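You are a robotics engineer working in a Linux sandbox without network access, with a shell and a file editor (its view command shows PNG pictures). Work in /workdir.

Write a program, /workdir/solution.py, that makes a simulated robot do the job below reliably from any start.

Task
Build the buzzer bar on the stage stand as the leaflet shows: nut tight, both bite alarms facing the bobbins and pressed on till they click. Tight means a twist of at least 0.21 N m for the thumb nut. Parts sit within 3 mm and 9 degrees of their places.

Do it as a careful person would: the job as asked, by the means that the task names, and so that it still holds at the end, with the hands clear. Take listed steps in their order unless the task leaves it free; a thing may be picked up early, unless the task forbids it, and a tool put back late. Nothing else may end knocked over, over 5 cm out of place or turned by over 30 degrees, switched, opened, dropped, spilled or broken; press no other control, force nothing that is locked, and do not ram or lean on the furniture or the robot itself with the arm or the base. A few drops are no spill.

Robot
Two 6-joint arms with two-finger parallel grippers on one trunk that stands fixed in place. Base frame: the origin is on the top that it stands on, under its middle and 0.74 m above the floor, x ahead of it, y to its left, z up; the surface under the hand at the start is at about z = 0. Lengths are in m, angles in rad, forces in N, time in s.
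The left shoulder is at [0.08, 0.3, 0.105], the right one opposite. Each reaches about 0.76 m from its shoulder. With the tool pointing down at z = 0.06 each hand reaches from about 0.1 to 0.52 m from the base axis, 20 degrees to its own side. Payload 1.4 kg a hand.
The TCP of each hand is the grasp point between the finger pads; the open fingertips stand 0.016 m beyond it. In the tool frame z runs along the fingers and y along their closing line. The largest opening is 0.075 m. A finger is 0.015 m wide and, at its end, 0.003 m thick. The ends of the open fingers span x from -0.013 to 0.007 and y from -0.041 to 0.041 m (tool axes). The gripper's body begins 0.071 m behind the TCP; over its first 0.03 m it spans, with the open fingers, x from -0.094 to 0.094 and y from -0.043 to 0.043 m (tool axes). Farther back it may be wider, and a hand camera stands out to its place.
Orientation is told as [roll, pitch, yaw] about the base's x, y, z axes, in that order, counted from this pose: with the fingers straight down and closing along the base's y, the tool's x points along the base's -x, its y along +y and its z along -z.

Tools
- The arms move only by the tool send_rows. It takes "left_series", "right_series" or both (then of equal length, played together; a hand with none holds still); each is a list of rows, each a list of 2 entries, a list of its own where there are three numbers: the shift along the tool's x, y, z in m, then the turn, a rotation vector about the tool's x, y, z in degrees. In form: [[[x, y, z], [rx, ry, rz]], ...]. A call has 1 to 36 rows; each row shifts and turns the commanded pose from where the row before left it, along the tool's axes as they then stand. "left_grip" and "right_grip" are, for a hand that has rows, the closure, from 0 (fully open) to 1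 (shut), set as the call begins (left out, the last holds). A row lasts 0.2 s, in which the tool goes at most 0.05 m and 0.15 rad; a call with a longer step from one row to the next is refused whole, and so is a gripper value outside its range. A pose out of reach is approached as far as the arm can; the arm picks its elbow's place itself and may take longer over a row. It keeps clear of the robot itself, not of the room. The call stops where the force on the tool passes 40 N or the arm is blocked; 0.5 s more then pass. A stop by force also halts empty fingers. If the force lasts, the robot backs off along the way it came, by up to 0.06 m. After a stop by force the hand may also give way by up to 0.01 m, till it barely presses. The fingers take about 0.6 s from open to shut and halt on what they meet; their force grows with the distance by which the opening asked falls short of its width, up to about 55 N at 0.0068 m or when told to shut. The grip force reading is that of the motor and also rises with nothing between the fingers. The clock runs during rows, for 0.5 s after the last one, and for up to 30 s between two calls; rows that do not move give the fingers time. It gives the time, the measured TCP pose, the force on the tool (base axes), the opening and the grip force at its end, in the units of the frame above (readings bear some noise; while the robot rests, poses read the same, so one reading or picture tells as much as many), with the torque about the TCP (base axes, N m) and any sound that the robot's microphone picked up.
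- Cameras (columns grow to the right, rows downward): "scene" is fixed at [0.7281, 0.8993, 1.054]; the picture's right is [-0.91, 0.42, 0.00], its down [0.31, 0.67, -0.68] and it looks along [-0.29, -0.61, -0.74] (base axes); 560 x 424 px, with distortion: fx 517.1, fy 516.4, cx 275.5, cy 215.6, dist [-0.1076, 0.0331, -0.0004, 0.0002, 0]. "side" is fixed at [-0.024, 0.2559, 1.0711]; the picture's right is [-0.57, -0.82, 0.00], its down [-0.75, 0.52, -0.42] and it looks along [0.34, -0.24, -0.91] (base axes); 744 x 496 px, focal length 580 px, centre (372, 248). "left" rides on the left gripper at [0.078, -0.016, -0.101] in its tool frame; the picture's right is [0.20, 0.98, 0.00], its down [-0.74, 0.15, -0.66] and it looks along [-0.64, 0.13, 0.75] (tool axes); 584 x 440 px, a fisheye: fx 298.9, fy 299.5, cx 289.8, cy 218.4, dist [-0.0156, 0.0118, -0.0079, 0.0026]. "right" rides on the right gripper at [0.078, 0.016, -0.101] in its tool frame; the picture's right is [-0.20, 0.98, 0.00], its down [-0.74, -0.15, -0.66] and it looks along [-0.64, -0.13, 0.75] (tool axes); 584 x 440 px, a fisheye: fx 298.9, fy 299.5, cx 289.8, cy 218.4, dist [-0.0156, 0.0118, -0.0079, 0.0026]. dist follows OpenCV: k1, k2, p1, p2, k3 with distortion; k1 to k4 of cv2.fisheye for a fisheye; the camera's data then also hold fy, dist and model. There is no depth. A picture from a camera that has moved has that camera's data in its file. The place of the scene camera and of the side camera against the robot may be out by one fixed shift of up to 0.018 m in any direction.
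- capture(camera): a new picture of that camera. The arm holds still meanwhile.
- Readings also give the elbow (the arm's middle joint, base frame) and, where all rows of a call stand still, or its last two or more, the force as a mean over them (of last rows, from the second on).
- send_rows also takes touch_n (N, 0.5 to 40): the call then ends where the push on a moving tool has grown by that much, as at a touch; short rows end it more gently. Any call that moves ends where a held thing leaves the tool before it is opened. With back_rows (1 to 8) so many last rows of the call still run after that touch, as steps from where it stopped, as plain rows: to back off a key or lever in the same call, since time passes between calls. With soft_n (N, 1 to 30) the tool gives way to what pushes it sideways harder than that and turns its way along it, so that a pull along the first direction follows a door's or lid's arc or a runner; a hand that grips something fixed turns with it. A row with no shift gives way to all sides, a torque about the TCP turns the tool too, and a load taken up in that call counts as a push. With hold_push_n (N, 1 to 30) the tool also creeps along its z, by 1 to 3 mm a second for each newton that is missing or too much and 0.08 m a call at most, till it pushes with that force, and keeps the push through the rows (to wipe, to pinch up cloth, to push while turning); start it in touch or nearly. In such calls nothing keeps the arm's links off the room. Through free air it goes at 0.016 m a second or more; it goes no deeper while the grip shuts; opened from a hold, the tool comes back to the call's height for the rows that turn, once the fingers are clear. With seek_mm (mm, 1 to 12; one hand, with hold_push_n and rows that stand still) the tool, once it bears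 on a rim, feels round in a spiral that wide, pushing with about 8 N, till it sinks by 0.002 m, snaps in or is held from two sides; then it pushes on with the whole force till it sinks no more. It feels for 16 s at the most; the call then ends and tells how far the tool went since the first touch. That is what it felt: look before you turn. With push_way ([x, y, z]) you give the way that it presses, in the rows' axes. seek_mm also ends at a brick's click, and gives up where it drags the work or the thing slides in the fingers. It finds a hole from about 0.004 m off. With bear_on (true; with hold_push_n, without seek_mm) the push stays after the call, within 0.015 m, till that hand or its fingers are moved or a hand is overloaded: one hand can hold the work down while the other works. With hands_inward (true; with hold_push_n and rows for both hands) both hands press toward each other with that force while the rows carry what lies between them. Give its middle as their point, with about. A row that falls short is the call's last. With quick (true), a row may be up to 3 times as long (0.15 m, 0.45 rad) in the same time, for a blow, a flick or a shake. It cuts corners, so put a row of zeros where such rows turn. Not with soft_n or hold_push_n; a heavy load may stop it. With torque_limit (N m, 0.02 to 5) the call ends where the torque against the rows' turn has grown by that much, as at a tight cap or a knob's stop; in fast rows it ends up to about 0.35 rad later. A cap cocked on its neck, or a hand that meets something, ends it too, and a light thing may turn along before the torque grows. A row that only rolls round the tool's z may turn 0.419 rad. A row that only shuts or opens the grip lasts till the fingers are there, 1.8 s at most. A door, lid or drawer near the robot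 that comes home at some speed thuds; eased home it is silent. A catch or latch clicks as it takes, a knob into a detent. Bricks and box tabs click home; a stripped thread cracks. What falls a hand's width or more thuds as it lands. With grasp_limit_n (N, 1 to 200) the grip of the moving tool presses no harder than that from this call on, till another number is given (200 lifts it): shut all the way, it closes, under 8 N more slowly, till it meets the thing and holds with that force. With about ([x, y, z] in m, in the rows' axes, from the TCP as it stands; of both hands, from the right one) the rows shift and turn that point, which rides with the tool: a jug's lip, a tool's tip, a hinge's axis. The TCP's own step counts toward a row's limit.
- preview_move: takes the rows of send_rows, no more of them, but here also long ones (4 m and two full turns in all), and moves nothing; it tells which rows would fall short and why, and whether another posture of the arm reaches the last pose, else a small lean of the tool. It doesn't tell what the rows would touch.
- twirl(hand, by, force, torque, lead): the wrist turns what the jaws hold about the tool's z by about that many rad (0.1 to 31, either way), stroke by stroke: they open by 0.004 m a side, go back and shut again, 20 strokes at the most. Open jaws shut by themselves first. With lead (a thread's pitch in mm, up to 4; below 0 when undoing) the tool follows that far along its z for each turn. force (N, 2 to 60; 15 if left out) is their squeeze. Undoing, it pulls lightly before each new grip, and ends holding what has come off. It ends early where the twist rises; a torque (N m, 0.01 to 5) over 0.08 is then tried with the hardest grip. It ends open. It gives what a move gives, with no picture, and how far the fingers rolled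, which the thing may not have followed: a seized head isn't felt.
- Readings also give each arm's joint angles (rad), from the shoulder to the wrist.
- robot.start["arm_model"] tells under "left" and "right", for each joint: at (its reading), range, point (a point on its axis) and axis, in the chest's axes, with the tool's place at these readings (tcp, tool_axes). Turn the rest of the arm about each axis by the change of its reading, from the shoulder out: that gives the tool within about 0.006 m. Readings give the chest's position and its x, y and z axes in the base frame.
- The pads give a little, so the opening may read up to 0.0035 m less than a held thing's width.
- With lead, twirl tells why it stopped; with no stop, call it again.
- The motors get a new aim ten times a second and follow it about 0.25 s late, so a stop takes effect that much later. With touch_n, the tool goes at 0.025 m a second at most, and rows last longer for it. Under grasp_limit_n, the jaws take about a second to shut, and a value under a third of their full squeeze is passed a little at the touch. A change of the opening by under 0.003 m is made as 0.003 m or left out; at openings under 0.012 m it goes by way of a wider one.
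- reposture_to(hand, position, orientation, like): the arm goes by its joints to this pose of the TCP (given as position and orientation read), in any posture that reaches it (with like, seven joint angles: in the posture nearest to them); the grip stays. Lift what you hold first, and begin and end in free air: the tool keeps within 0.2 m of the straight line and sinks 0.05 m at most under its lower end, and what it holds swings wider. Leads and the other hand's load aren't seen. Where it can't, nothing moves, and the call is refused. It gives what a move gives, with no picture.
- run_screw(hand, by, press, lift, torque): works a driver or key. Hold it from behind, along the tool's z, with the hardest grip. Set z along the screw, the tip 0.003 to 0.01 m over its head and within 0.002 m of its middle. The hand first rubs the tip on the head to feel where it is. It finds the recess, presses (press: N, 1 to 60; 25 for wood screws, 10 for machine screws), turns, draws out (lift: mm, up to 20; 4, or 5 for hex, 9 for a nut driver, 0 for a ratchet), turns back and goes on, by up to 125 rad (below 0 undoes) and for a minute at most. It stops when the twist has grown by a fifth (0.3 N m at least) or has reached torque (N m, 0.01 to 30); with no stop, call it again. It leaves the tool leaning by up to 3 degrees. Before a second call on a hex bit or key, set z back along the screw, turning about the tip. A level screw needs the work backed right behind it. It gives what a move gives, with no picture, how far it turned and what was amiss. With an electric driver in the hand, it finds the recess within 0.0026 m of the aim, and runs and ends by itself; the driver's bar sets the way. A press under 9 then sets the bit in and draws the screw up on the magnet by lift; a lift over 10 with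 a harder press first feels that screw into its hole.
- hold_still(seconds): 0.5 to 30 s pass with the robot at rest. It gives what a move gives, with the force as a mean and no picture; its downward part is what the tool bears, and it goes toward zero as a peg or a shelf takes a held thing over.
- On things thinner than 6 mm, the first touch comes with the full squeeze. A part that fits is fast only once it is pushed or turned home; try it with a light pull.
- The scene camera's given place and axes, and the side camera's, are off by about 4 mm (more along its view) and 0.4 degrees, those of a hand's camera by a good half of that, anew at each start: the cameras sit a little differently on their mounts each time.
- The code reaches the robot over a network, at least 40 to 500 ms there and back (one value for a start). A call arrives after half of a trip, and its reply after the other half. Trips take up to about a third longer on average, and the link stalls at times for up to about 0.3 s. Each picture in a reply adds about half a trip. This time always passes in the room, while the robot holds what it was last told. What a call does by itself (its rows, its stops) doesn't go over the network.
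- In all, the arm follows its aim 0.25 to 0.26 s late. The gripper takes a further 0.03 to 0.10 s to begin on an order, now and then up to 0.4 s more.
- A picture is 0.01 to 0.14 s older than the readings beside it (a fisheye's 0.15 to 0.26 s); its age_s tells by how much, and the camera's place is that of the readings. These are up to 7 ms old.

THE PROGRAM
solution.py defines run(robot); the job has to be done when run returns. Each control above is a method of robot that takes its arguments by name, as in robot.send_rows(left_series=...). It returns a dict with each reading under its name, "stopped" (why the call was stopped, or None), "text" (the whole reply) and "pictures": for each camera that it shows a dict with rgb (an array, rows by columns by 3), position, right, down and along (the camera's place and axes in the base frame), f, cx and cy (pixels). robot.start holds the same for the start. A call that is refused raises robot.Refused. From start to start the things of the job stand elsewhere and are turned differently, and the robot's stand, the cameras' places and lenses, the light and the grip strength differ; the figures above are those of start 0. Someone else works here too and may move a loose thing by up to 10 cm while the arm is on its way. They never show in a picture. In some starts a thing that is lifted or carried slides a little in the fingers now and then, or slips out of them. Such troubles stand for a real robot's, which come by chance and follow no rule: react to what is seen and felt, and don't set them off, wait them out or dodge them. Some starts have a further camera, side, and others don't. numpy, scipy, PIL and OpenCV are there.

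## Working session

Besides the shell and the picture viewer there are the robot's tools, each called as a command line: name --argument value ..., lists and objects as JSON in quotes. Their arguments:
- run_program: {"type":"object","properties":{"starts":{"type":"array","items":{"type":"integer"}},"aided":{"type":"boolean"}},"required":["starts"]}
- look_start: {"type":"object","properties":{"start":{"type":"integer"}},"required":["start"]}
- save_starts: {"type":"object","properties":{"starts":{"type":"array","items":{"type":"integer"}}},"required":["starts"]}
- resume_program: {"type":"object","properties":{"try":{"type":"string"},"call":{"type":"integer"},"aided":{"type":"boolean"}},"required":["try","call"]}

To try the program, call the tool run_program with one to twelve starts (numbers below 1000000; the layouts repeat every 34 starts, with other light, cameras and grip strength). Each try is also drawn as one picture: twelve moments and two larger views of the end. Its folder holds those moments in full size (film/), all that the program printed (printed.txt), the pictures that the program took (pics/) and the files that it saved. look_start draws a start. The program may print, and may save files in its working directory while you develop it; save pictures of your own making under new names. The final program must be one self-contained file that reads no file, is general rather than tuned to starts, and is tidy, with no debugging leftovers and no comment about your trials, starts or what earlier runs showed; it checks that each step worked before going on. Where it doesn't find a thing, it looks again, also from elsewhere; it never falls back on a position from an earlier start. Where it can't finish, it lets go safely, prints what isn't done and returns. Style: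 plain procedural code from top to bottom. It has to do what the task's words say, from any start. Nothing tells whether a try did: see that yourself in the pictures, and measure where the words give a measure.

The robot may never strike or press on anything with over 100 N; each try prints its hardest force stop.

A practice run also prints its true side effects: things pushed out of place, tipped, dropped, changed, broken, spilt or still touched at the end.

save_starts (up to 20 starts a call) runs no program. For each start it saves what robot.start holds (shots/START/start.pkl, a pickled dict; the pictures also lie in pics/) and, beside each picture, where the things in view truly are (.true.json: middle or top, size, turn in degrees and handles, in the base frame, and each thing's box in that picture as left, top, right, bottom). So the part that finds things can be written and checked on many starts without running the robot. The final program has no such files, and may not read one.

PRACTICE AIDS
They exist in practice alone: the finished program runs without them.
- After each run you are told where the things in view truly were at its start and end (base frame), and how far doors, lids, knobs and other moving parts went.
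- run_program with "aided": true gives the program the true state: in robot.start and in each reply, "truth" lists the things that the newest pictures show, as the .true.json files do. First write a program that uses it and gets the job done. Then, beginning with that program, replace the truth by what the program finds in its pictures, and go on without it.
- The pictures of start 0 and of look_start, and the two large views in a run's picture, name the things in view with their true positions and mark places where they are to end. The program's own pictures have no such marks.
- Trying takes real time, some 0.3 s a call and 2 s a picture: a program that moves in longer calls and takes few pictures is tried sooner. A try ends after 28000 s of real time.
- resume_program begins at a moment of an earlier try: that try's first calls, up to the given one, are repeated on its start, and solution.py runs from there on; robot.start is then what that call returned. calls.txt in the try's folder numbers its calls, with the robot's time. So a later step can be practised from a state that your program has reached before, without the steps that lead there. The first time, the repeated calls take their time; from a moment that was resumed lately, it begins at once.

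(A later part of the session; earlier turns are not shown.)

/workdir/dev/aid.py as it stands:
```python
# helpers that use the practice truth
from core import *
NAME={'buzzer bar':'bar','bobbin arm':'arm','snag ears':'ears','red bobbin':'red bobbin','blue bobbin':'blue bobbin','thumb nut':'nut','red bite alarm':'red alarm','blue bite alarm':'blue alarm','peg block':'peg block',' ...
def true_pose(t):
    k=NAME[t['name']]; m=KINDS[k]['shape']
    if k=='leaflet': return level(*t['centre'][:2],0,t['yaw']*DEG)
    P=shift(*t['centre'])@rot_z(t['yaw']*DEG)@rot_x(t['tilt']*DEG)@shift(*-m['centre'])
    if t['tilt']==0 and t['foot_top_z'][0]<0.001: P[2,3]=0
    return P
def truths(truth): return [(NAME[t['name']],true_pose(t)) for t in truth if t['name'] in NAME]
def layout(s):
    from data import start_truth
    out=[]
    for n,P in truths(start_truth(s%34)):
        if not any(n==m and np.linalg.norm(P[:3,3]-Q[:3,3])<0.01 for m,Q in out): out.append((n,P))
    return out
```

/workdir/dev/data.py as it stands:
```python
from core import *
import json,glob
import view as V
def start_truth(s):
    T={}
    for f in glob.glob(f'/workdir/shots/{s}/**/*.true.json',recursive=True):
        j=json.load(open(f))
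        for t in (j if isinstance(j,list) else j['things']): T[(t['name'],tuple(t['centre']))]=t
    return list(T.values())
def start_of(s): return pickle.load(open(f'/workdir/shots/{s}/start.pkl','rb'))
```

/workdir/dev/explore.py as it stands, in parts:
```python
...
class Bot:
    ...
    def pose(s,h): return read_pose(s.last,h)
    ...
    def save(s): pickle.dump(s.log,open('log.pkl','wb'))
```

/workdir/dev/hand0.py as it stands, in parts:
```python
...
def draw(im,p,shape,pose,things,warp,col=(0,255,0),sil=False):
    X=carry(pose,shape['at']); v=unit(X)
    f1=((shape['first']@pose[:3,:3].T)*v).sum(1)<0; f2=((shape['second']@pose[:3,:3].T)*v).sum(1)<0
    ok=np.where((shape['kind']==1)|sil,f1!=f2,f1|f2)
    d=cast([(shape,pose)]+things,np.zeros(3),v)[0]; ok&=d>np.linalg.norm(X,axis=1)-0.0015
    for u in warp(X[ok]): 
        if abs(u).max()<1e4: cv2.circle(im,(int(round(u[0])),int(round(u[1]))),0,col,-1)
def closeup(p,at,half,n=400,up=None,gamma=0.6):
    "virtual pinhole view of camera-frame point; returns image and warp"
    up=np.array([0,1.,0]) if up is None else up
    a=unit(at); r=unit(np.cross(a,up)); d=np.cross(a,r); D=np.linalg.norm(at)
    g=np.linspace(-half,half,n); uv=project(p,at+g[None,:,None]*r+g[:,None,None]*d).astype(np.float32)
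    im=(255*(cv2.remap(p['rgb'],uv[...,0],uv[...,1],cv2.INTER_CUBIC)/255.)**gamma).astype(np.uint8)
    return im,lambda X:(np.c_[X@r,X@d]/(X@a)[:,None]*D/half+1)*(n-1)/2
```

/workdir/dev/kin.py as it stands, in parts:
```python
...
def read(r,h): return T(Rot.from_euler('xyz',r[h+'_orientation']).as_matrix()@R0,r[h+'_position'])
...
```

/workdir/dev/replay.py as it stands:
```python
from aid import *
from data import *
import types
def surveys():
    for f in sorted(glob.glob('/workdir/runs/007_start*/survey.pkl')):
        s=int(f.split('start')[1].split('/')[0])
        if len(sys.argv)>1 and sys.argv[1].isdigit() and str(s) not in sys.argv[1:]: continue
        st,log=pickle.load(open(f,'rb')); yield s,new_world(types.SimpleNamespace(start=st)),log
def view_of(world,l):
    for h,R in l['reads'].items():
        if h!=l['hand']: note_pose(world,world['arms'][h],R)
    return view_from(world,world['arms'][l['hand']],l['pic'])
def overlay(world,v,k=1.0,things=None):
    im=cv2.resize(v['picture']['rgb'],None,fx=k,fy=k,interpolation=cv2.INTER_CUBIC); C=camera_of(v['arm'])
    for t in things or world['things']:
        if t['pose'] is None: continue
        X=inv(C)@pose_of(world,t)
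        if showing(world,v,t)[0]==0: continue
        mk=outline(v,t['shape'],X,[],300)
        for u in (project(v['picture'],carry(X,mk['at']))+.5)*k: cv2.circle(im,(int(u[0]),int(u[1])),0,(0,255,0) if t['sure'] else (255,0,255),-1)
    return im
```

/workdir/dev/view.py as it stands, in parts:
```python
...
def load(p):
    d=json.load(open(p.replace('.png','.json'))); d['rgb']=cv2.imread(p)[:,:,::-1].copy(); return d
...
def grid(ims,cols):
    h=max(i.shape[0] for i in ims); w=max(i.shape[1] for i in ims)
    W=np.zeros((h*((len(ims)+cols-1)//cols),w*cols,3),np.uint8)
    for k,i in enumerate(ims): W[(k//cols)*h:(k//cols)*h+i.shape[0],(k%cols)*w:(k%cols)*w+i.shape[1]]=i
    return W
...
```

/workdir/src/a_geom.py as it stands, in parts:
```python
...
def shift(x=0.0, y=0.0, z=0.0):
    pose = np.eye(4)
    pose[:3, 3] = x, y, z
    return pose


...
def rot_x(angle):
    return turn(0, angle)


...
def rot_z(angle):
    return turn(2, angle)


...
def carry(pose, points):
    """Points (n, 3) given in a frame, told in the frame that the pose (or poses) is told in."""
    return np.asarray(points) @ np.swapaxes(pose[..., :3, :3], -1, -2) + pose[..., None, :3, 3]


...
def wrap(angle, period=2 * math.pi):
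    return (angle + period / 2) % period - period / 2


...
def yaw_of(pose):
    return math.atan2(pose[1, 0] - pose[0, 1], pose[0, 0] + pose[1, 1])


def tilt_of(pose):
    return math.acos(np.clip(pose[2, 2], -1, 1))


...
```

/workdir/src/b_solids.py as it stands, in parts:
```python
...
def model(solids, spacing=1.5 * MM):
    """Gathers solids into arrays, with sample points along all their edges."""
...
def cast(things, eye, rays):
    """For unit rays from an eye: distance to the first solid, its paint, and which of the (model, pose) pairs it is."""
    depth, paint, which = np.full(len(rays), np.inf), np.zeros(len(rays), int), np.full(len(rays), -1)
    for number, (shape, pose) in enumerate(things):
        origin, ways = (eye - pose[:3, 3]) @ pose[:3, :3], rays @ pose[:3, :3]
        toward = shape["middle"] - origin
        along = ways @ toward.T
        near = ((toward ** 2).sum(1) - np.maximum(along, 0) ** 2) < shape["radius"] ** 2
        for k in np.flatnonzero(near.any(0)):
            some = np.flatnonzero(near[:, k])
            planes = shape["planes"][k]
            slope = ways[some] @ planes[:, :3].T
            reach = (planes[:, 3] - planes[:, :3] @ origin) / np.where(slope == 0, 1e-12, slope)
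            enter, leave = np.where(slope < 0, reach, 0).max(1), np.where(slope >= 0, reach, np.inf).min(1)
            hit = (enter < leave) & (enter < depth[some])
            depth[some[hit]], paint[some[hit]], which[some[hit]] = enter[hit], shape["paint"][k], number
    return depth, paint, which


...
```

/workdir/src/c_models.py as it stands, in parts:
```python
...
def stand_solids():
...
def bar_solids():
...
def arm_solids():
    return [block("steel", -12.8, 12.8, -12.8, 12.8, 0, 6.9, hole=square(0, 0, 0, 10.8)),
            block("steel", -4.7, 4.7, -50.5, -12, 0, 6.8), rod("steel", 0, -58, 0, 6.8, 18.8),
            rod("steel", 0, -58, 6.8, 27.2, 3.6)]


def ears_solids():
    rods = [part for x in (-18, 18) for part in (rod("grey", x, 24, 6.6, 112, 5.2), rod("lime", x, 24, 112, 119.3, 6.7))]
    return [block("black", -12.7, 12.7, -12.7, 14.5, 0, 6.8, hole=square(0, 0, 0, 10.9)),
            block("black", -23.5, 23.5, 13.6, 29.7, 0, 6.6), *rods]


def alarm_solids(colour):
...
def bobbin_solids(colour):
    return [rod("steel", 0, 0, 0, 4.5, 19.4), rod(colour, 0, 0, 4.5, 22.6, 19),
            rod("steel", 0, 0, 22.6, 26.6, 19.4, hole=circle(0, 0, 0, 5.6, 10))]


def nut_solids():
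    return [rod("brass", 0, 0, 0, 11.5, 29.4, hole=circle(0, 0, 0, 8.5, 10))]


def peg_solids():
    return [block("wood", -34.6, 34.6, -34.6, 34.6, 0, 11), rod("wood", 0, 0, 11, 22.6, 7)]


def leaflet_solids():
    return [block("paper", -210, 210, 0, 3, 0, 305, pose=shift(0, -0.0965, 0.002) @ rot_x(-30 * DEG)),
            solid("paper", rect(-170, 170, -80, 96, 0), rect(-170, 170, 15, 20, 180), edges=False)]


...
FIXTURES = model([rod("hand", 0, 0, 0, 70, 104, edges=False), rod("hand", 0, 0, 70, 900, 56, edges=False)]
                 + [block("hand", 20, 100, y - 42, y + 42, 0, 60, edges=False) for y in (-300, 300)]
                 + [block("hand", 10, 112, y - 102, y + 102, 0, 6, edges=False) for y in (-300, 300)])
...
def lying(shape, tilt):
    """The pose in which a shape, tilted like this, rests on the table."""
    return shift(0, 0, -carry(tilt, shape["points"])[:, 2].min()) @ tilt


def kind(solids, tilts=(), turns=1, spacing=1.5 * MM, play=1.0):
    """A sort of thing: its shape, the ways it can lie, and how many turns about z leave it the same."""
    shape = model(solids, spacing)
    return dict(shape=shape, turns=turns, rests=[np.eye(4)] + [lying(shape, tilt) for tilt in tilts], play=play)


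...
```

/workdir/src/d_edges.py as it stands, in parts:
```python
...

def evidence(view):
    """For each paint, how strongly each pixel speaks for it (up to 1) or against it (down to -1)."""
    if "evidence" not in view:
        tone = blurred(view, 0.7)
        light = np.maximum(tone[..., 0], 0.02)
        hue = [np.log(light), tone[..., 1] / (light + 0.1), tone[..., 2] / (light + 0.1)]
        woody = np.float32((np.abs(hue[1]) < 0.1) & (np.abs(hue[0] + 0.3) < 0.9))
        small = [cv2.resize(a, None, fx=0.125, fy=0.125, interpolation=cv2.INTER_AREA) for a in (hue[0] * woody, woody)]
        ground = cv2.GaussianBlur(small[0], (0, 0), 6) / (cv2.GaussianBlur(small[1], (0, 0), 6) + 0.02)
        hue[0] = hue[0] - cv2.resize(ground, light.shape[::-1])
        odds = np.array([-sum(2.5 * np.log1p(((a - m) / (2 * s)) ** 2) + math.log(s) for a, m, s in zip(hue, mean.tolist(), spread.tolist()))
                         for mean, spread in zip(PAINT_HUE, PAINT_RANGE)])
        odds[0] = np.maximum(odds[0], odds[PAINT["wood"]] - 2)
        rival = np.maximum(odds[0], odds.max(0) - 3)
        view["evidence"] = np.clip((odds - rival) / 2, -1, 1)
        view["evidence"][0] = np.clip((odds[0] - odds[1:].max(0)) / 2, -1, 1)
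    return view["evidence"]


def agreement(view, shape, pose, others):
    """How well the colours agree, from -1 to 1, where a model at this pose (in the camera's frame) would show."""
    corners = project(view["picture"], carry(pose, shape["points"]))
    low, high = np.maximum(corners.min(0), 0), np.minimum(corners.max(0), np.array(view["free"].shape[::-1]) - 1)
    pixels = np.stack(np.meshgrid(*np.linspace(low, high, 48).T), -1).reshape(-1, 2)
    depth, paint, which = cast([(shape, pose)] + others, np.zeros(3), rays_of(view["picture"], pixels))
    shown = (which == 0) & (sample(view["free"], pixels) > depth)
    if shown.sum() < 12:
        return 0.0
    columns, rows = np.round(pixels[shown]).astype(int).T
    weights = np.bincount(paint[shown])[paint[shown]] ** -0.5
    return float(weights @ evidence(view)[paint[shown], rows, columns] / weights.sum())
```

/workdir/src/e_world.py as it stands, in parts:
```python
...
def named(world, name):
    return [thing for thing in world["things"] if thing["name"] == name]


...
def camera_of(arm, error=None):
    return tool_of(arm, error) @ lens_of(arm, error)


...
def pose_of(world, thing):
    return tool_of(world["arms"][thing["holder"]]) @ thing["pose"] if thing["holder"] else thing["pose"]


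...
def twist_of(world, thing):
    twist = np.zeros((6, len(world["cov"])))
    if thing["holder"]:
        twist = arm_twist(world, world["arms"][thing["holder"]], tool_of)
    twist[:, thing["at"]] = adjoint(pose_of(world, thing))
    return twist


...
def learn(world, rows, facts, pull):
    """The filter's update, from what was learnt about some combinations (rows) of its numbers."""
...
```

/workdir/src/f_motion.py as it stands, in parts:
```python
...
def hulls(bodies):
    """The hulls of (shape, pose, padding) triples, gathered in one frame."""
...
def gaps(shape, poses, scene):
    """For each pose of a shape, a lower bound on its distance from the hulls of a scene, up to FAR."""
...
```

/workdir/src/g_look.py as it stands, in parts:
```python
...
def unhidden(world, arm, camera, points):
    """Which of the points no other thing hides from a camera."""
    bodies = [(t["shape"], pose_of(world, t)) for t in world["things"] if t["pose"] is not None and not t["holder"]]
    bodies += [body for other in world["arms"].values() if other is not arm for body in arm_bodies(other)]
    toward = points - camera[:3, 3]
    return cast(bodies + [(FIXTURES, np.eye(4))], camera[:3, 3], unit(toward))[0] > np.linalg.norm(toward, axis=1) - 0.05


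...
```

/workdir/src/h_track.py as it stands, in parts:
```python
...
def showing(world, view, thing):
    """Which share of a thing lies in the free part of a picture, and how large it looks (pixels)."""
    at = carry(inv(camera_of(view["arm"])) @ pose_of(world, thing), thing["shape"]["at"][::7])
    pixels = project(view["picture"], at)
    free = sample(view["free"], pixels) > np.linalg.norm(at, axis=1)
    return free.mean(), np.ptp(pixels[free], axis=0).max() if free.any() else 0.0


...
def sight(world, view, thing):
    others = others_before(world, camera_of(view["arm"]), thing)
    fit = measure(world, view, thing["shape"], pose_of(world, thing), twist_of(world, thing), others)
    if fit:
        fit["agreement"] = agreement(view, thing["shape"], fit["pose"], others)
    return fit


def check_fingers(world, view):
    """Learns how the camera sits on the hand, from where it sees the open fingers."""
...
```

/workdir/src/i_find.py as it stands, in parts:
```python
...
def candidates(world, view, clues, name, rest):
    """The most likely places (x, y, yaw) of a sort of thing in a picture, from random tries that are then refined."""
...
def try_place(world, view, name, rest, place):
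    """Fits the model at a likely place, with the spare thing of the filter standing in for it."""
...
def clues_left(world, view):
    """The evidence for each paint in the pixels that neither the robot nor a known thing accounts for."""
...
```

```bash
cd /workdir; python - <<'E'
import re
p='src/c_models.py'; s=open(p).read()
a=s.index('def kind(solids'); 
s=s[:a]+'''def kind(solids, clear, tilts=(), turns=1, spacing=1.5 * MM):
    """A sort of thing: its shape, the share of its edges that shows in a clear sight of it, the ways it can lie,
    and how many turns about z leave it the same."""
    shape = model(solids, spacing)
    return dict(shape=shape, clear=clear, turns=turns, rests=[np.eye(4)] + [lying(shape, tilt) for tilt in tilts])


KINDS = {
    "leaflet": kind(leaflet_solids(), 0.88, spacing=8 * MM),
    "stand": kind(stand_solids(), 0.73, turns=2),
    "bar": kind(bar_solids(), 0.7),
    "ears": kind(ears_solids(), 0.84),
    "red alarm": kind(alarm_solids("red"), 0.73, [rot_x(81 * DEG)]),
    "blue alarm": kind(alarm_solids("blue"), 0.73, [rot_x(81 * DEG)]),
    "peg block": kind(peg_solids(), 0.7, turns=4),
    "nut": kind(nut_solids(), 0.85, turns=24),
    "red bobbin": kind(bobbin_solids("red"), 0.7, turns=24),
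    "blue bobbin": kind(bobbin_solids("blue"), 0.7, turns=24),
    "arm": kind(arm_solids(), 0.57),
}
PAIRS = ("peg block", "ears", "arm")
'''
open(p,'w').write(s)

p='src/d_edges.py'; s=open(p).read()
a=s.index('    columns, rows = np.round(pixels[shown])')
s=s[:a]+'''    columns, rows = np.round(pixels[shown]).astype(int).T
    marks, paint = evidence(view)[paint[shown], rows, columns], paint[shown]
    weights, telling = np.bincount(paint)[paint] ** -0.5, np.isin(paint, TELLING)
    return weights @ marks / weights.sum(), marks[telling].sum() / (telling.sum() + 10)
'''
s=s.replace('''    if shown.sum() < 12:
        return 0.0
''','''    if shown.sum() < 12:
        return 0.0, 0.0
''').replace('''    """How well the colours agree, from -1 to 1, where a model at this pose (in the camera's frame) would show."""''','''    """How well the colours agree, from -1 to 1, where a model at this pose (in the camera's frame) would show:
    over all of it, and on the paints that tell it from its like."""''')
s=s.replace('''

def evidence(view):''','''TELLING = [PAINT["red"], PAINT["blue"]]


def evidence(view):''')
open(p,'w').write(s)

p='src/h_track.py'; s=open(p).read()
s=s.replace('fit["agreement"] = agreement(','fit["agreement"], fit["colour"] = agreement(')
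open(p,'w').write(s)
E
cat >> src/i_find.py <<'E'


def clear_sight(name, mark, fit):
    """Whether a fit is good enough to tell a thing from scratch."""
    sort = KINDS[name]
    return (fit is not None and fit["share"] > sort["clear"] and fit["agreement"] > 0.45 and fit["seen"] > 0.65
            and mark + fit["share"] > 1.2 and (fit["colour"] > 0.2 or not np.isin(sort["shape"]["paint"], TELLING).any()))


def overlaps(world, shape, pose):
    bodies = [(thing["shape"], pose_of(world, thing), 0.0) for thing in world["things"] if thing["sure"]]
    return gaps(shape, pose[None], hulls(bodies + [(FIXTURES, np.eye(4), 0.0)]))[0] < -0.008


def discover(world, view):
    """Looks in a picture for the things whose place is unknown or in doubt, the large ones first."""
    probe, clues = world["probe"], None
    for name, sort in KINDS.items():
        lost = [thing for thing in named(world, name) if not thing["sure"] and not thing["holder"]]
        if not lost:
            continue
        clues = clues_left(world, view) if clues is None else clues
        offers = [(mark, rest, place) for rest in range(len(sort["rests"]))
                  for mark, place in candidates(world, view, clues, name, rest) if mark > 0.33]
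        offers = [(mark, rest, place, try_place(world, view, name, rest, place)) for mark, rest, place in offers]
        offers = [offer for offer in offers if clear_sight(name, offer[0], offer[3])]
        for mark, rest, place, _ in sorted(offers, key=lambda offer: -offer[0] - offer[3]["share"]):
            fit = try_place(world, view, name, rest, place) if lost else None
            if clear_sight(name, mark, fit) and not overlaps(world, sort["shape"], camera_of(view["arm"]) @ fit["pose"]):
                learn(world, *fit["lesson"])
                lost.sort(key=lambda thing: 9 if thing["pose"] is None else np.linalg.norm(thing["pose"][:2, 3] - place[:2]))
                thing, clues = lost.pop(0), None
                put(world, thing, probe["pose"], np.zeros(6), np.eye(4), twist_of(world, probe))
                thing.update(rest=rest, sights=1, seat=None)
                LOG("found", name, rest, place, mark, fit)


def take_in(world, view):
    """Checks all the things that a picture should show, and looks for those that are missing."""
    for thing in sorted(world["things"], key=lambda thing: -thing["sights"]):
        part, size = showing(world, view, thing) if thing["pose"] is not None else (0, 0)
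        if part > 0.25 and size > 12:
            fit = sight(world, view, thing)
            if fit and fit["share"] > thing["clear"] - 0.15 * thing["sure"] and fit["agreement"] > 0.3 and fit["colour"] > -0.2:
                learn(world, *fit["lesson"])
                thing.update(sure=True, sights=thing["sights"] + 1)
                LOG("seen", thing["name"], part, size, fit)
            elif fit and part > 0.6 and fit["length"] > 40 and (fit["agreement"] < 0.15 or fit["share"] < thing["clear"] - 0.3 or fit["colour"] < -0.2):
                thing["sure"] = False
                LOG("lost", thing["name"], part, size, fit)
            else:
                LOG("vague", thing["name"], part, size, fit)
    discover(world, view)
E
cat > dev/core.py <<'E'
import glob as _g,pickle,sys,time,json
LOGF=[None]
def _fmt(a):
    if isinstance(a,dict) and 'share' in a: return '{'+' '.join(f'{k[:3]}={a[k]:.2f}' for k in('share','agreement','colour','seen') if k in a)+f" len={a['length']:.0f} step={np.linalg.norm(a['step']):.1f}"+'}'
    if isinstance(a,(float,np.floating)): return f'{a:.3f}'
    return str(a)
def LOG(*a):
    if LOGF[0]: print(*map(_fmt,a),file=LOGF[0],flush=True)
for _f in sorted(_g.glob('/workdir/src/[a-x]_*.py')): exec(compile(open(_f).read(),_f,'exec'))
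np.set_printoptions(precision=3,suppress=True,linewidth=170)
E
cat > dev/det4.py <<'E'
from replay import *
def compare(world,T):
    pairs=[]
    for t in world['things']:
        if t['pose'] is None or t['name']=='stand': continue
        c=[(np.linalg.norm(t['pose'][:2,3]-Q[:2,3]),k) for k,(n,Q) in enumerate(T) if n==t['name']]
        if c: pairs.append((t,T[min(c)[1]][1]))
    good=[(t['pose'][:2,3],Q[:2,3]) for t,Q in pairs if np.linalg.norm(t['pose'][:2,3]-Q[:2,3])<0.05 and t['name']!='leaflet']
    A,B=np.array(good).transpose(1,0,2); a,b=A-A.mean(0),B-B.mean(0); th=np.arctan2((a[:,0]*b[:,1]-a[:,1]*b[:,0]).sum(),(a*b).sum())
    M=shift(*B.mean(0))@rot_z(th)@shift(*-A.mean(0)); out=[]
    for t,Q in pairs:
        P=M@t['pose']; d=np.linalg.norm(carry(P,[t['shape']['centre']])-carry(Q,[t['shape']['centre']]))*1000; y=wrap(yaw_of(P)-yaw_of(Q),2*np.pi/t['turns'])/DEG*(t['turns']<9)
        if d>4 or abs(y)>4 or not t['sure']: out.append(f"{t['name']}:{d:.0f}mm/{y:.0f}deg/n{t['sights']}{'' if t['sure'] else '?'}")
    return out+[t['name']+':NONE' for t in world['things'] if t['pose'] is None]
if __name__=='__main__':
  for s,world,log in surveys():
    T=layout(s); LOGF[0]=open(f'/tmp/log{s}.txt','w'); t0=time.time(); ims=[]
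    for i,l in enumerate(log):
        v=view_of(world,l); LOG('--- view',i)
        if i<4: check_fingers(world,v)
        take_in(world,v); ims.append(overlay(world,v))
    print(s,round(time.time()-t0,1),*compare(world,T))
    V.save(V.grid(ims,4),f's{s}')
E
cd dev; python det4.py
```

```text
104 7.6 peg block:6mm/0deg/n9 arm:7mm/-1deg/n8 blue bobbin:NONE
105 7.9 blue alarm:NONE peg block:NONE nut:NONE arm:NONE
107 8.7 peg block:6mm/0deg/n3 blue bobbin:1mm/-0deg/n1? arm:NONE arm:NONE
111 3.7 leaflet:12mm/3deg/n1 ears:8mm/4deg/n1? ears:4mm/119deg/n1? peg block:7mm/4deg/n2 arm:5mm/1deg/n2 bar:NONE blue alarm:NONE peg block:NONE red bobbin:NONE blue bobbin:NONE arm:NONE
112 6.0 peg block:NONE
114 7.4 ears:24mm/179deg/n3 red alarm:6mm/-1deg/n5? blue alarm:6mm/-4deg/n4 peg block:4mm/-1deg/n1 red bobbin:5mm/0deg/n2 blue bobbin:5mm/0deg/n1 arm:7mm/-1deg/n1? peg block:NONE arm:NONE
115 10.4 blue alarm:NONE peg block:NONE arm:NONE
116 7.2
129 6.8 blue bobbin:2mm/-0deg/n2? bar:NONE peg block:NONE
132 5.0 blue alarm:1mm/-5deg/n4 peg block:3mm/0deg/n3? arm:2mm/-0deg/n1? arm:NONE
133 8.7 peg block:7mm/0deg/n6 leaflet:NONE ears:NONE peg block:NONE nut:NONE red bobbin:NONE arm:NONE
134 9.0 peg block:609mm/34deg/n2 red alarm:NONE arm:NONE
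```

```bash
cd /workdir; cat /tmp/log111.txt | head -70; python -c "
import cv2
im=cv2.imread('pics/s111.png'); cv2.imwrite('pics/a.png',cv2.resize(im,None,fx=0.8,fy=0.8,interpolation=cv2.INTER_AREA))"
```

```text
--- view 0
found stand 0 [ 0.338 -0.005  0.865] 0.682 {sha=0.82 agr=0.74 col=0.00 see=0.99 len=680 step=1.5}
found ears 0 [ 0.681  0.178 -2.263] 0.817 {sha=0.94 agr=0.71 col=0.00 see=1.00 len=291 step=0.9}
found ears 0 [ 0.69   0.156 -0.202] 0.806 {sha=0.86 agr=0.47 col=0.00 see=1.00 len=192 step=0.5}
found red alarm 1 [0.567 0.053 2.992] 0.904 {sha=0.92 agr=0.83 col=0.89 see=1.00 len=210 step=0.3}
found peg block 0 [ 0.559  0.223 -0.575] 0.839 {sha=0.78 agr=0.87 col=0.00 see=1.00 len=139 step=4.7}
found nut 0 [ 0.485  0.078 -0.085] 0.956 {sha=0.94 agr=0.99 col=0.00 see=1.00 len=68 step=0.4}
found arm 0 [0.45  0.193 1.155] 0.673 {sha=0.66 agr=0.54 col=0.00 see=1.00 len=202 step=1.2}
--- view 1
seen stand 1.000 82.625 {sha=0.83 agr=0.36 col=0.00 see=0.93 len=639 step=0.5}
lost ears 1.000 51.846 {sha=0.86 agr=0.13 col=0.00 see=1.00 len=219 step=1.9}
lost ears 1.000 51.456 {sha=0.55 agr=-0.17 col=0.00 see=1.00 len=247 step=1.7}
seen red alarm 1.000 42.052 {sha=0.86 agr=0.81 col=0.95 see=1.00 len=179 step=1.4}
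seen peg block 1.000 32.481 {sha=0.69 agr=0.59 col=0.00 see=1.00 len=98 step=3.9}
seen nut 1.000 16.093 {sha=0.87 agr=0.70 col=0.00 see=1.00 len=57 step=0.4}
seen arm 1.000 33.807 {sha=0.87 agr=0.30 col=0.00 see=1.00 len=151 step=1.5}
found leaflet 0 [ 0.509 -0.233 -2.44 ] 0.652 {sha=0.97 agr=0.87 col=0.00 see=0.85 len=859 step=1.1}
--- view 2
--- view 3
--- view 4
--- view 5
--- view 6
--- view 7
--- view 8
--- view 9
--- view 10
```

View /workdir/pics/a.png

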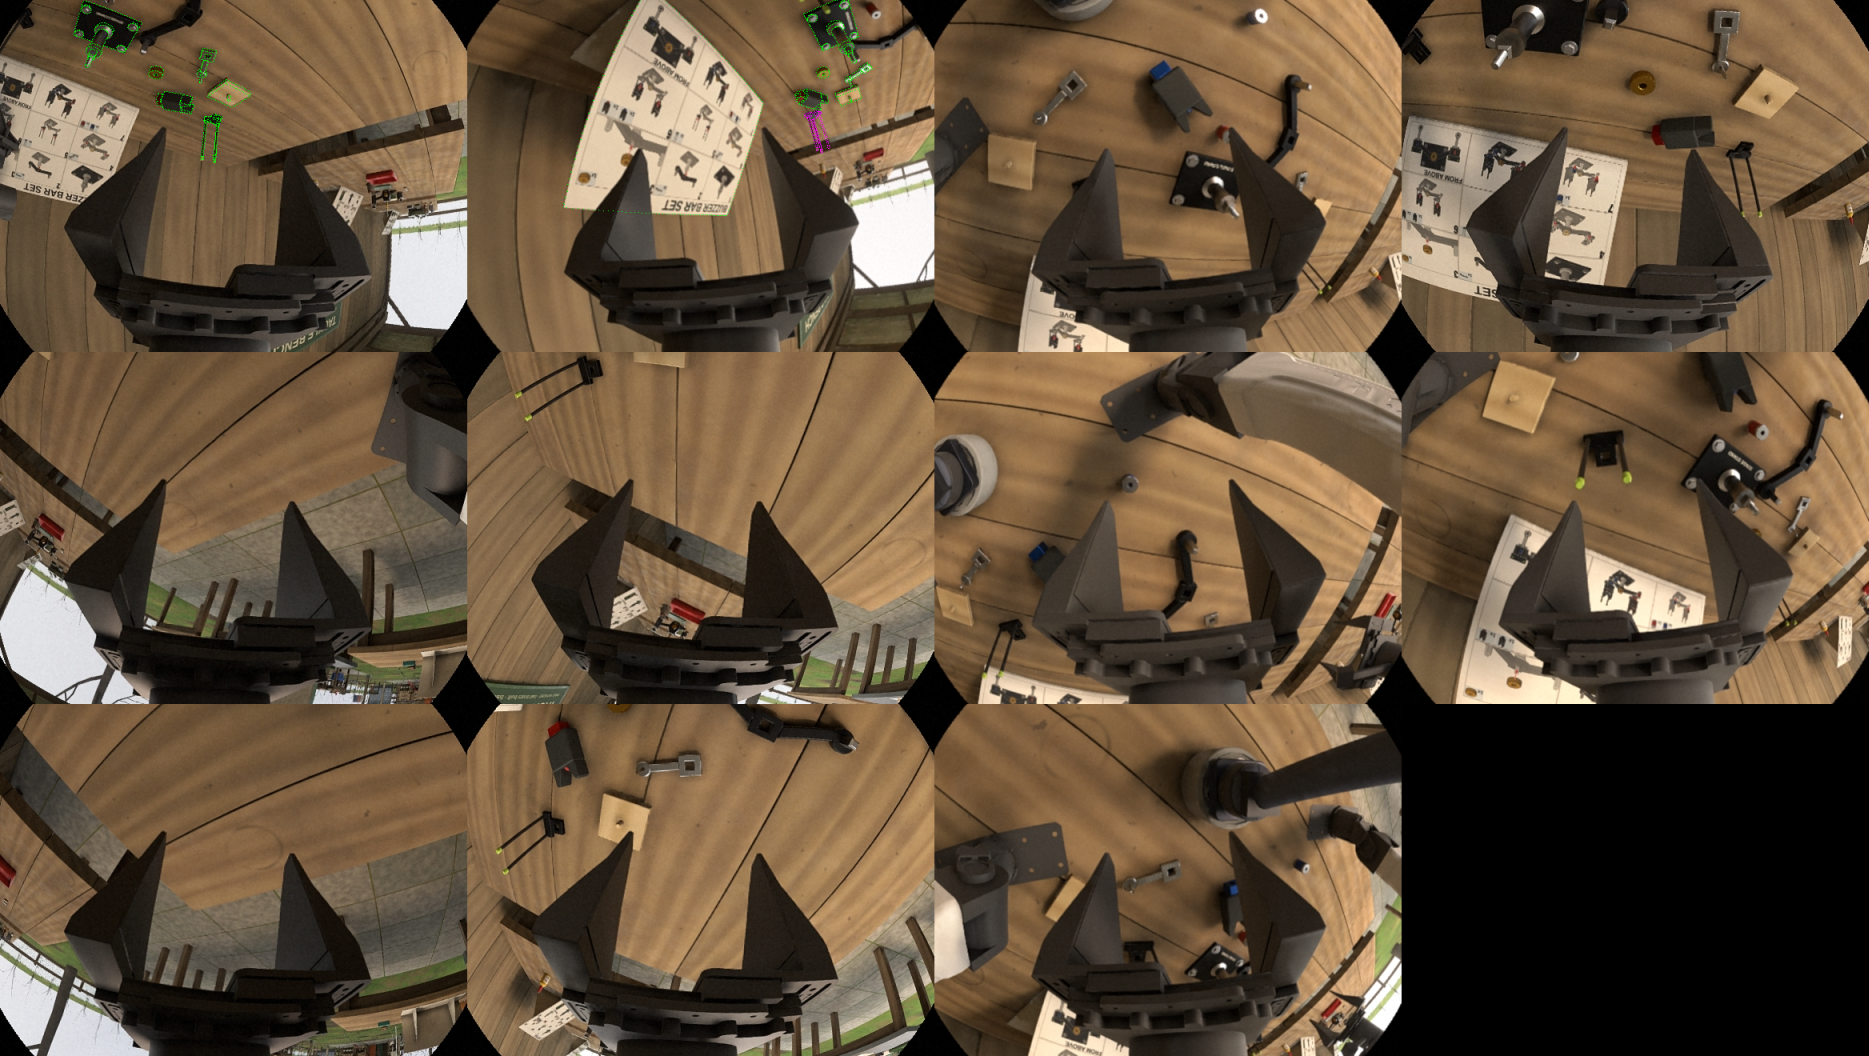

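```bash
cd /workdir; python - <<'E'
p='src/b_solids.py'; s=open(p).read()
s=s.replace('hit = (enter < leave) & (enter < depth[some])','hit = (enter > 0) & (enter < leave) & (enter < depth[some])')
open(p,'w').write(s)
p='src/i_find.py'; s=open(p).read()
a=s.index('def discover(')
s=s[:a]+'''def best_offer(world, view, clues, name):
    """The way of lying and the place that show a thing of this sort most clearly in a picture, if any does."""
    offers, sort = [], KINDS[name]
    for rest in range(len(sort["rests"])):
        for mark, place in candidates(world, view, clues, name, rest):
            fit = try_place(world, view, name, rest, place) if mark > 0.33 else None
            if clear_sight(name, mark, fit) and not overlaps(world, sort["shape"], camera_of(view["arm"]) @ fit["pose"]):
                offers.append((mark + fit["share"], rest, place, fit, world["probe"]["pose"], world["cov"].copy()))
    return max(offers, key=lambda offer: offer[0], default=None)


def discover(world, view):
    """Looks in a picture for the things whose place is unknown or in doubt, the large ones first."""
    probe, clues = world["probe"], None
    for name in KINDS:
        lost = [thing for thing in named(world, name) if not thing["sure"] and not thing["holder"]]
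        while lost:
            clues = clues_left(world, view) if clues is None else clues
            offer = best_offer(world, view, clues, name)
            if offer is None:
                break
            _, rest, place, fit, probe["pose"], world["cov"] = offer
            learn(world, *fit["lesson"])
            lost.sort(key=lambda thing: 0.15 if thing["pose"] is None else np.linalg.norm(thing["pose"][:2, 3] - place[:2]))
            thing, clues = lost.pop(0), None
            put(world, thing, probe["pose"], np.zeros(6), np.eye(4), twist_of(world, probe))
            thing.update(rest=rest, sights=1, seat=None)
            LOG("found", name, rest, place, offer[0], fit)


def take_in(world, view):
    """Checks all the things that a picture should show, and looks for those that are missing."""
    for thing in sorted(world["things"], key=lambda thing: -thing["sights"]):
        part, size = showing(world, view, thing) if thing["pose"] is not None else (0, 0)
        fit = sight(world, view, thing) if part > 0.25 and size > 12 else None
        if fit is None:
            continue
        merit = fit["share"] - thing["clear"] + 0.4 * min(fit["agreement"] - 0.4, 0) + min(fit["colour"], 0)
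        if merit > (-0.15 if thing["sure"] else 0):
            learn(world, *fit["lesson"])
            thing.update(sure=True, sights=thing["sights"] + 1)
        elif part > 0.6 and fit["length"] > 40 and merit < (-0.3 if thing["sights"] > 2 else -0.15):
            thing["sure"] = False
        LOG("seen" if merit > -0.15 else "vague", thing["name"], thing["sure"], part, size, merit, fit)
    discover(world, view)
'''
open(p,'w').write(s)
E
cd dev; python det4.py
```

```text
104 6.9 peg block:6mm/0deg/n9 arm:7mm/-1deg/n9 blue bobbin:NONE
105 6.7 peg block:1mm/0deg/n2?
107 8.4 red alarm:3mm/-0deg/n1? blue bobbin:1mm/0deg/n1? arm:NONE arm:NONE
111 6.7 blue bobbin:NONE
112 6.0
114 7.2 red alarm:2mm/-0deg/n5? peg block:NONE arm:NONE
115 9.0 arm:363mm/-85deg/n1 blue alarm:NONE peg block:NONE
116 6.1
129 5.3 peg block:4mm/-1deg/n3? blue bobbin:1mm/-0deg/n3?
132 5.0 blue alarm:1mm/-4deg/n4 arm:2mm/-0deg/n1? arm:NONE
133 8.2 peg block:7mm/0deg/n8 arm:1mm/0deg/n1? ears:NONE peg block:NONE
134 8.0 peg block:610mm/34deg/n4 red alarm:NONE arm:NONE
```

```bash
cd /workdir; grep -h -E "vague|---|found" /tmp/log107.txt | head -60; python -c "
import cv2
im=cv2.imread('pics/s107.png'); cv2.imwrite('pics/a.png',cv2.resize(im,None,fx=0.8,fy=0.8,interpolation=cv2.INTER_AREA))"
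```

```text
--- view 0
found leaflet 0 [ 0.608  0.192 -1.506] 1.577 {sha=0.97 agr=0.97 col=0.00 see=0.76 len=551 step=3.4}
found ears 0 [0.417 0.14  2.334] 1.544 {sha=0.93 agr=0.70 col=0.00 see=1.00 len=410 step=1.5}
found blue alarm 1 [ 0.443  0.197 -2.205] 1.275 {sha=0.79 agr=0.77 col=0.77 see=1.00 len=252 step=1.1}
found nut 0 [0.466 0.4   2.458] 1.857 {sha=0.93 agr=0.96 col=0.00 see=1.00 len=76 step=0.7}
found blue bobbin 0 [0.434 0.268 0.696] 1.655 {sha=0.79 agr=0.83 col=0.97 see=1.00 len=150 step=1.9}
--- view 1
vague blue bobbin False 1.000 16.494 -0.514 {sha=0.66 agr=0.08 col=-0.35 see=1.00 len=41 step=2.6}
found peg block 0 [ 0.348 -0.031 -0.17 ] 1.437 {sha=0.81 agr=0.59 col=0.00 see=1.00 len=187 step=5.6}
--- view 2
vague blue bobbin False 1.000 14.980 -0.406 {sha=0.83 agr=0.35 col=-0.52 see=1.00 len=37 step=0.8}
found bar 0 [ 0.206  0.129 -1.058] 1.535 {sha=0.84 agr=0.66 col=0.00 see=1.00 len=458 step=1.7}
found red bobbin 0 [ 0.172  0.488 -0.05 ] 1.282 {sha=0.90 agr=0.78 col=0.86 see=1.00 len=85 step=0.7}
--- view 3
found stand 0 [ 0.319  0.264 -1.553] 1.525 {sha=0.83 agr=0.68 col=0.00 see=0.99 len=1045 step=0.9}
found peg block 0 [0.336 0.556 3.163] 1.345 {sha=0.70 agr=0.81 col=0.00 see=1.00 len=179 step=4.3}
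--- view 4
--- view 5
vague peg block False 0.912 54.008 -0.525 {sha=0.46 agr=-0.32 col=0.00 see=0.85 len=158 step=0.9}
--- view 6
vague peg block False 1.000 83.325 -0.358 {sha=0.34 agr=0.54 col=0.00 see=1.00 len=240 step=4.8}
vague red bobbin False 1.000 22.874 -0.627 {sha=0.93 agr=0.36 col=-0.84 see=1.00 len=165 step=3.2}
found ears 0 [ 0.242  0.41  -2.901] 1.544 {sha=0.89 agr=0.78 col=0.00 see=0.79 len=423 step=1.9}
found red alarm 1 [0.159 0.521 2.103] 1.270 {sha=0.77 agr=0.65 col=0.69 see=1.00 len=438 step=1.6}
found peg block 0 [ 0.334  0.56  -1.59 ] 1.447 {sha=0.81 agr=0.65 col=0.00 see=1.00 len=246 step=4.1}
--- view 7
--- view 8
--- view 9
vague red alarm False 0.922 68.324 -0.212 {sha=0.60 agr=0.33 col=-0.06 see=0.80 len=262 step=2.7}
--- view 10
```

View /workdir/pics/a.png

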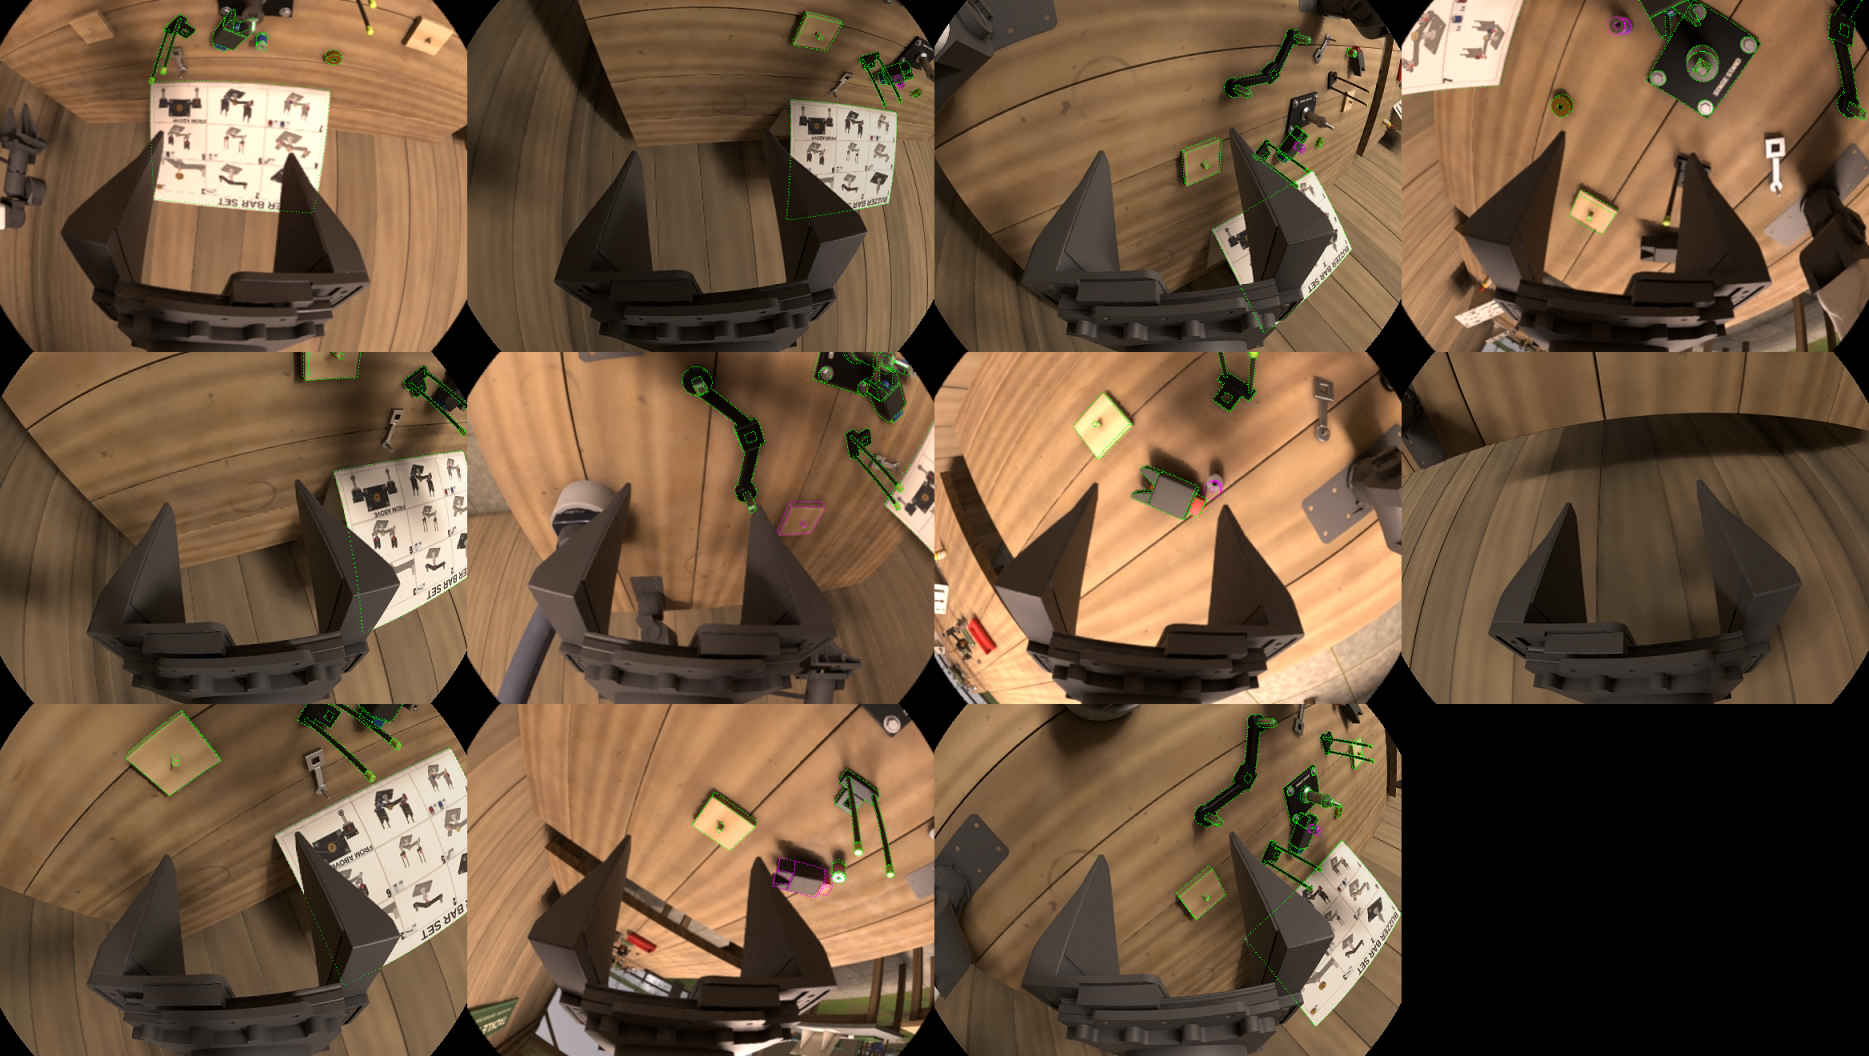

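```bash
cd /workdir/dev; cat > det5.py <<'E'
from replay import *
from hand0 import closeup,draw
# study every sight of a kind whose true place is known (after calibration on the others)
from det4 import compare
name=sys.argv[-1]; out=[]
for s,world,log in surveys():
    T=layout(s)
    for i,l in enumerate(log):
        v=view_of(world,l)
        if i<4: check_fingers(world,v)
        take_in(world,v)
    good=[]
    for t in world['things']:
        c=[(np.linalg.norm(t['pose'][:2,3]-Q[:2,3]),k) for k,(n,Q) in enumerate(T) if n==t['name'] and t['pose'] is not None]
        if c and min(c)[0]<0.05 and t['name']!='leaflet': good.append((T[min(c)[1]][1][:2,3],t['pose'][:2,3]))
    A,B=np.array(good).transpose(1,0,2); a,b=A-A.mean(0),B-B.mean(0); th=np.arctan2((a[:,0]*b[:,1]-a[:,1]*b[:,0]).sum(),(a*b).sum())
    M=shift(*B.mean(0))@rot_z(th)@shift(*-A.mean(0))
    pickle.dump(dict(world,robot=None),open(f'/tmp/w{s}.pkl','wb')); pickle.dump([(n,M@Q) for n,Q in T],open(f'/tmp/T{s}.pkl','wb'))
E
python det5.py; cat > det6.py <<'E'
from replay import *
from hand0 import closeup,draw
name=sys.argv[-1]; out=[]; rows=[]
for s,w0,log in surveys():
    world=pickle.load(open(f'/tmp/w{s}.pkl','rb')); T=pickle.load(open(f'/tmp/T{s}.pkl','rb'))
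    for t in named(world,name): t.update(sure=False)
    for i,l in enumerate(log):
        v=view_of(world,l); C=camera_of(v['arm']); clues=None
        for n,Q in T:
            if n!=name: continue
            part,size=showing(world,v,dict(KINDS[name],pose=Q,holder=None))
            if part<0.9 or np.linalg.norm(C[:3,3]-Q[:3,3])>0.45 or not unhidden(world,v['arm'],C,carry(Q,[KINDS[name]['shape']['centre']]))[0]: continue
            rest=int(tilt_of(Q)>0.5); place=np.r_[Q[:2,3],yaw_of(Q)]
            if clues is None: clues=clues_left(world,v); cand=candidates(world,v,clues,name,rest)
            m=max([m for m,p in cand if np.linalg.norm(p[:2]-place[:2])<0.02 and abs(wrap(p[2]-place[2],2*np.pi/KINDS[name]['turns']))<0.3],default=0)
            f=try_place(world,v,name,rest,place)
            if not f: continue
            ok=clear_sight(name,m,f); rows.append((m,f['share'],f['agreement'],f['colour'],ok,np.linalg.norm(f['step'])))
            if not ok:
                at=carry(f['pose'],[KINDS[name]['shape']['centre']])[0]; r=KINDS[name]['shape']['size']*1.3
                im,w=closeup(l['pic'],at,r,120,C[2,:3],1); im2=im.copy(); draw(im2,l['pic'],KINDS[name]['shape'],f['pose'],[],w)
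                p=np.bincount(KINDS[name]['shape']['paint']).argmax(); sig=[q for q in KINDS[name]['shape']['paint'] if q in TELLING]
                e=np.uint8(127*(1+np.dstack([clues[sig[0] if sig else p],clues[p],clues[0]])))
                im3,_=closeup(dict(l['pic'],rgb=e),at,r,120,C[2,:3],1)
                im=np.hstack([im,im2,im3]); cv2.putText(im,f"{s}/{i} m{m:.2f} s{f['share']:.2f} a{f['agreement']:.2f} c{f['colour']:.2f}",(0,11),0,0.42,(255,255,0)); out.append(im)
rows=np.array(rows); print(len(rows),rows[:,4].mean(),np.percentile(rows,[10,25,50],axis=0))
V.save(V.grid(out[:40],5))
E
python det6.py arm
```

```text
56 0.42857142857142855 [[0.    0.523 0.123 0.    0.    0.52 ]
 [0.44  0.568 0.322 0.    0.    0.758]
 [0.677 0.645 0.546 0.    0.    1.169]]
```

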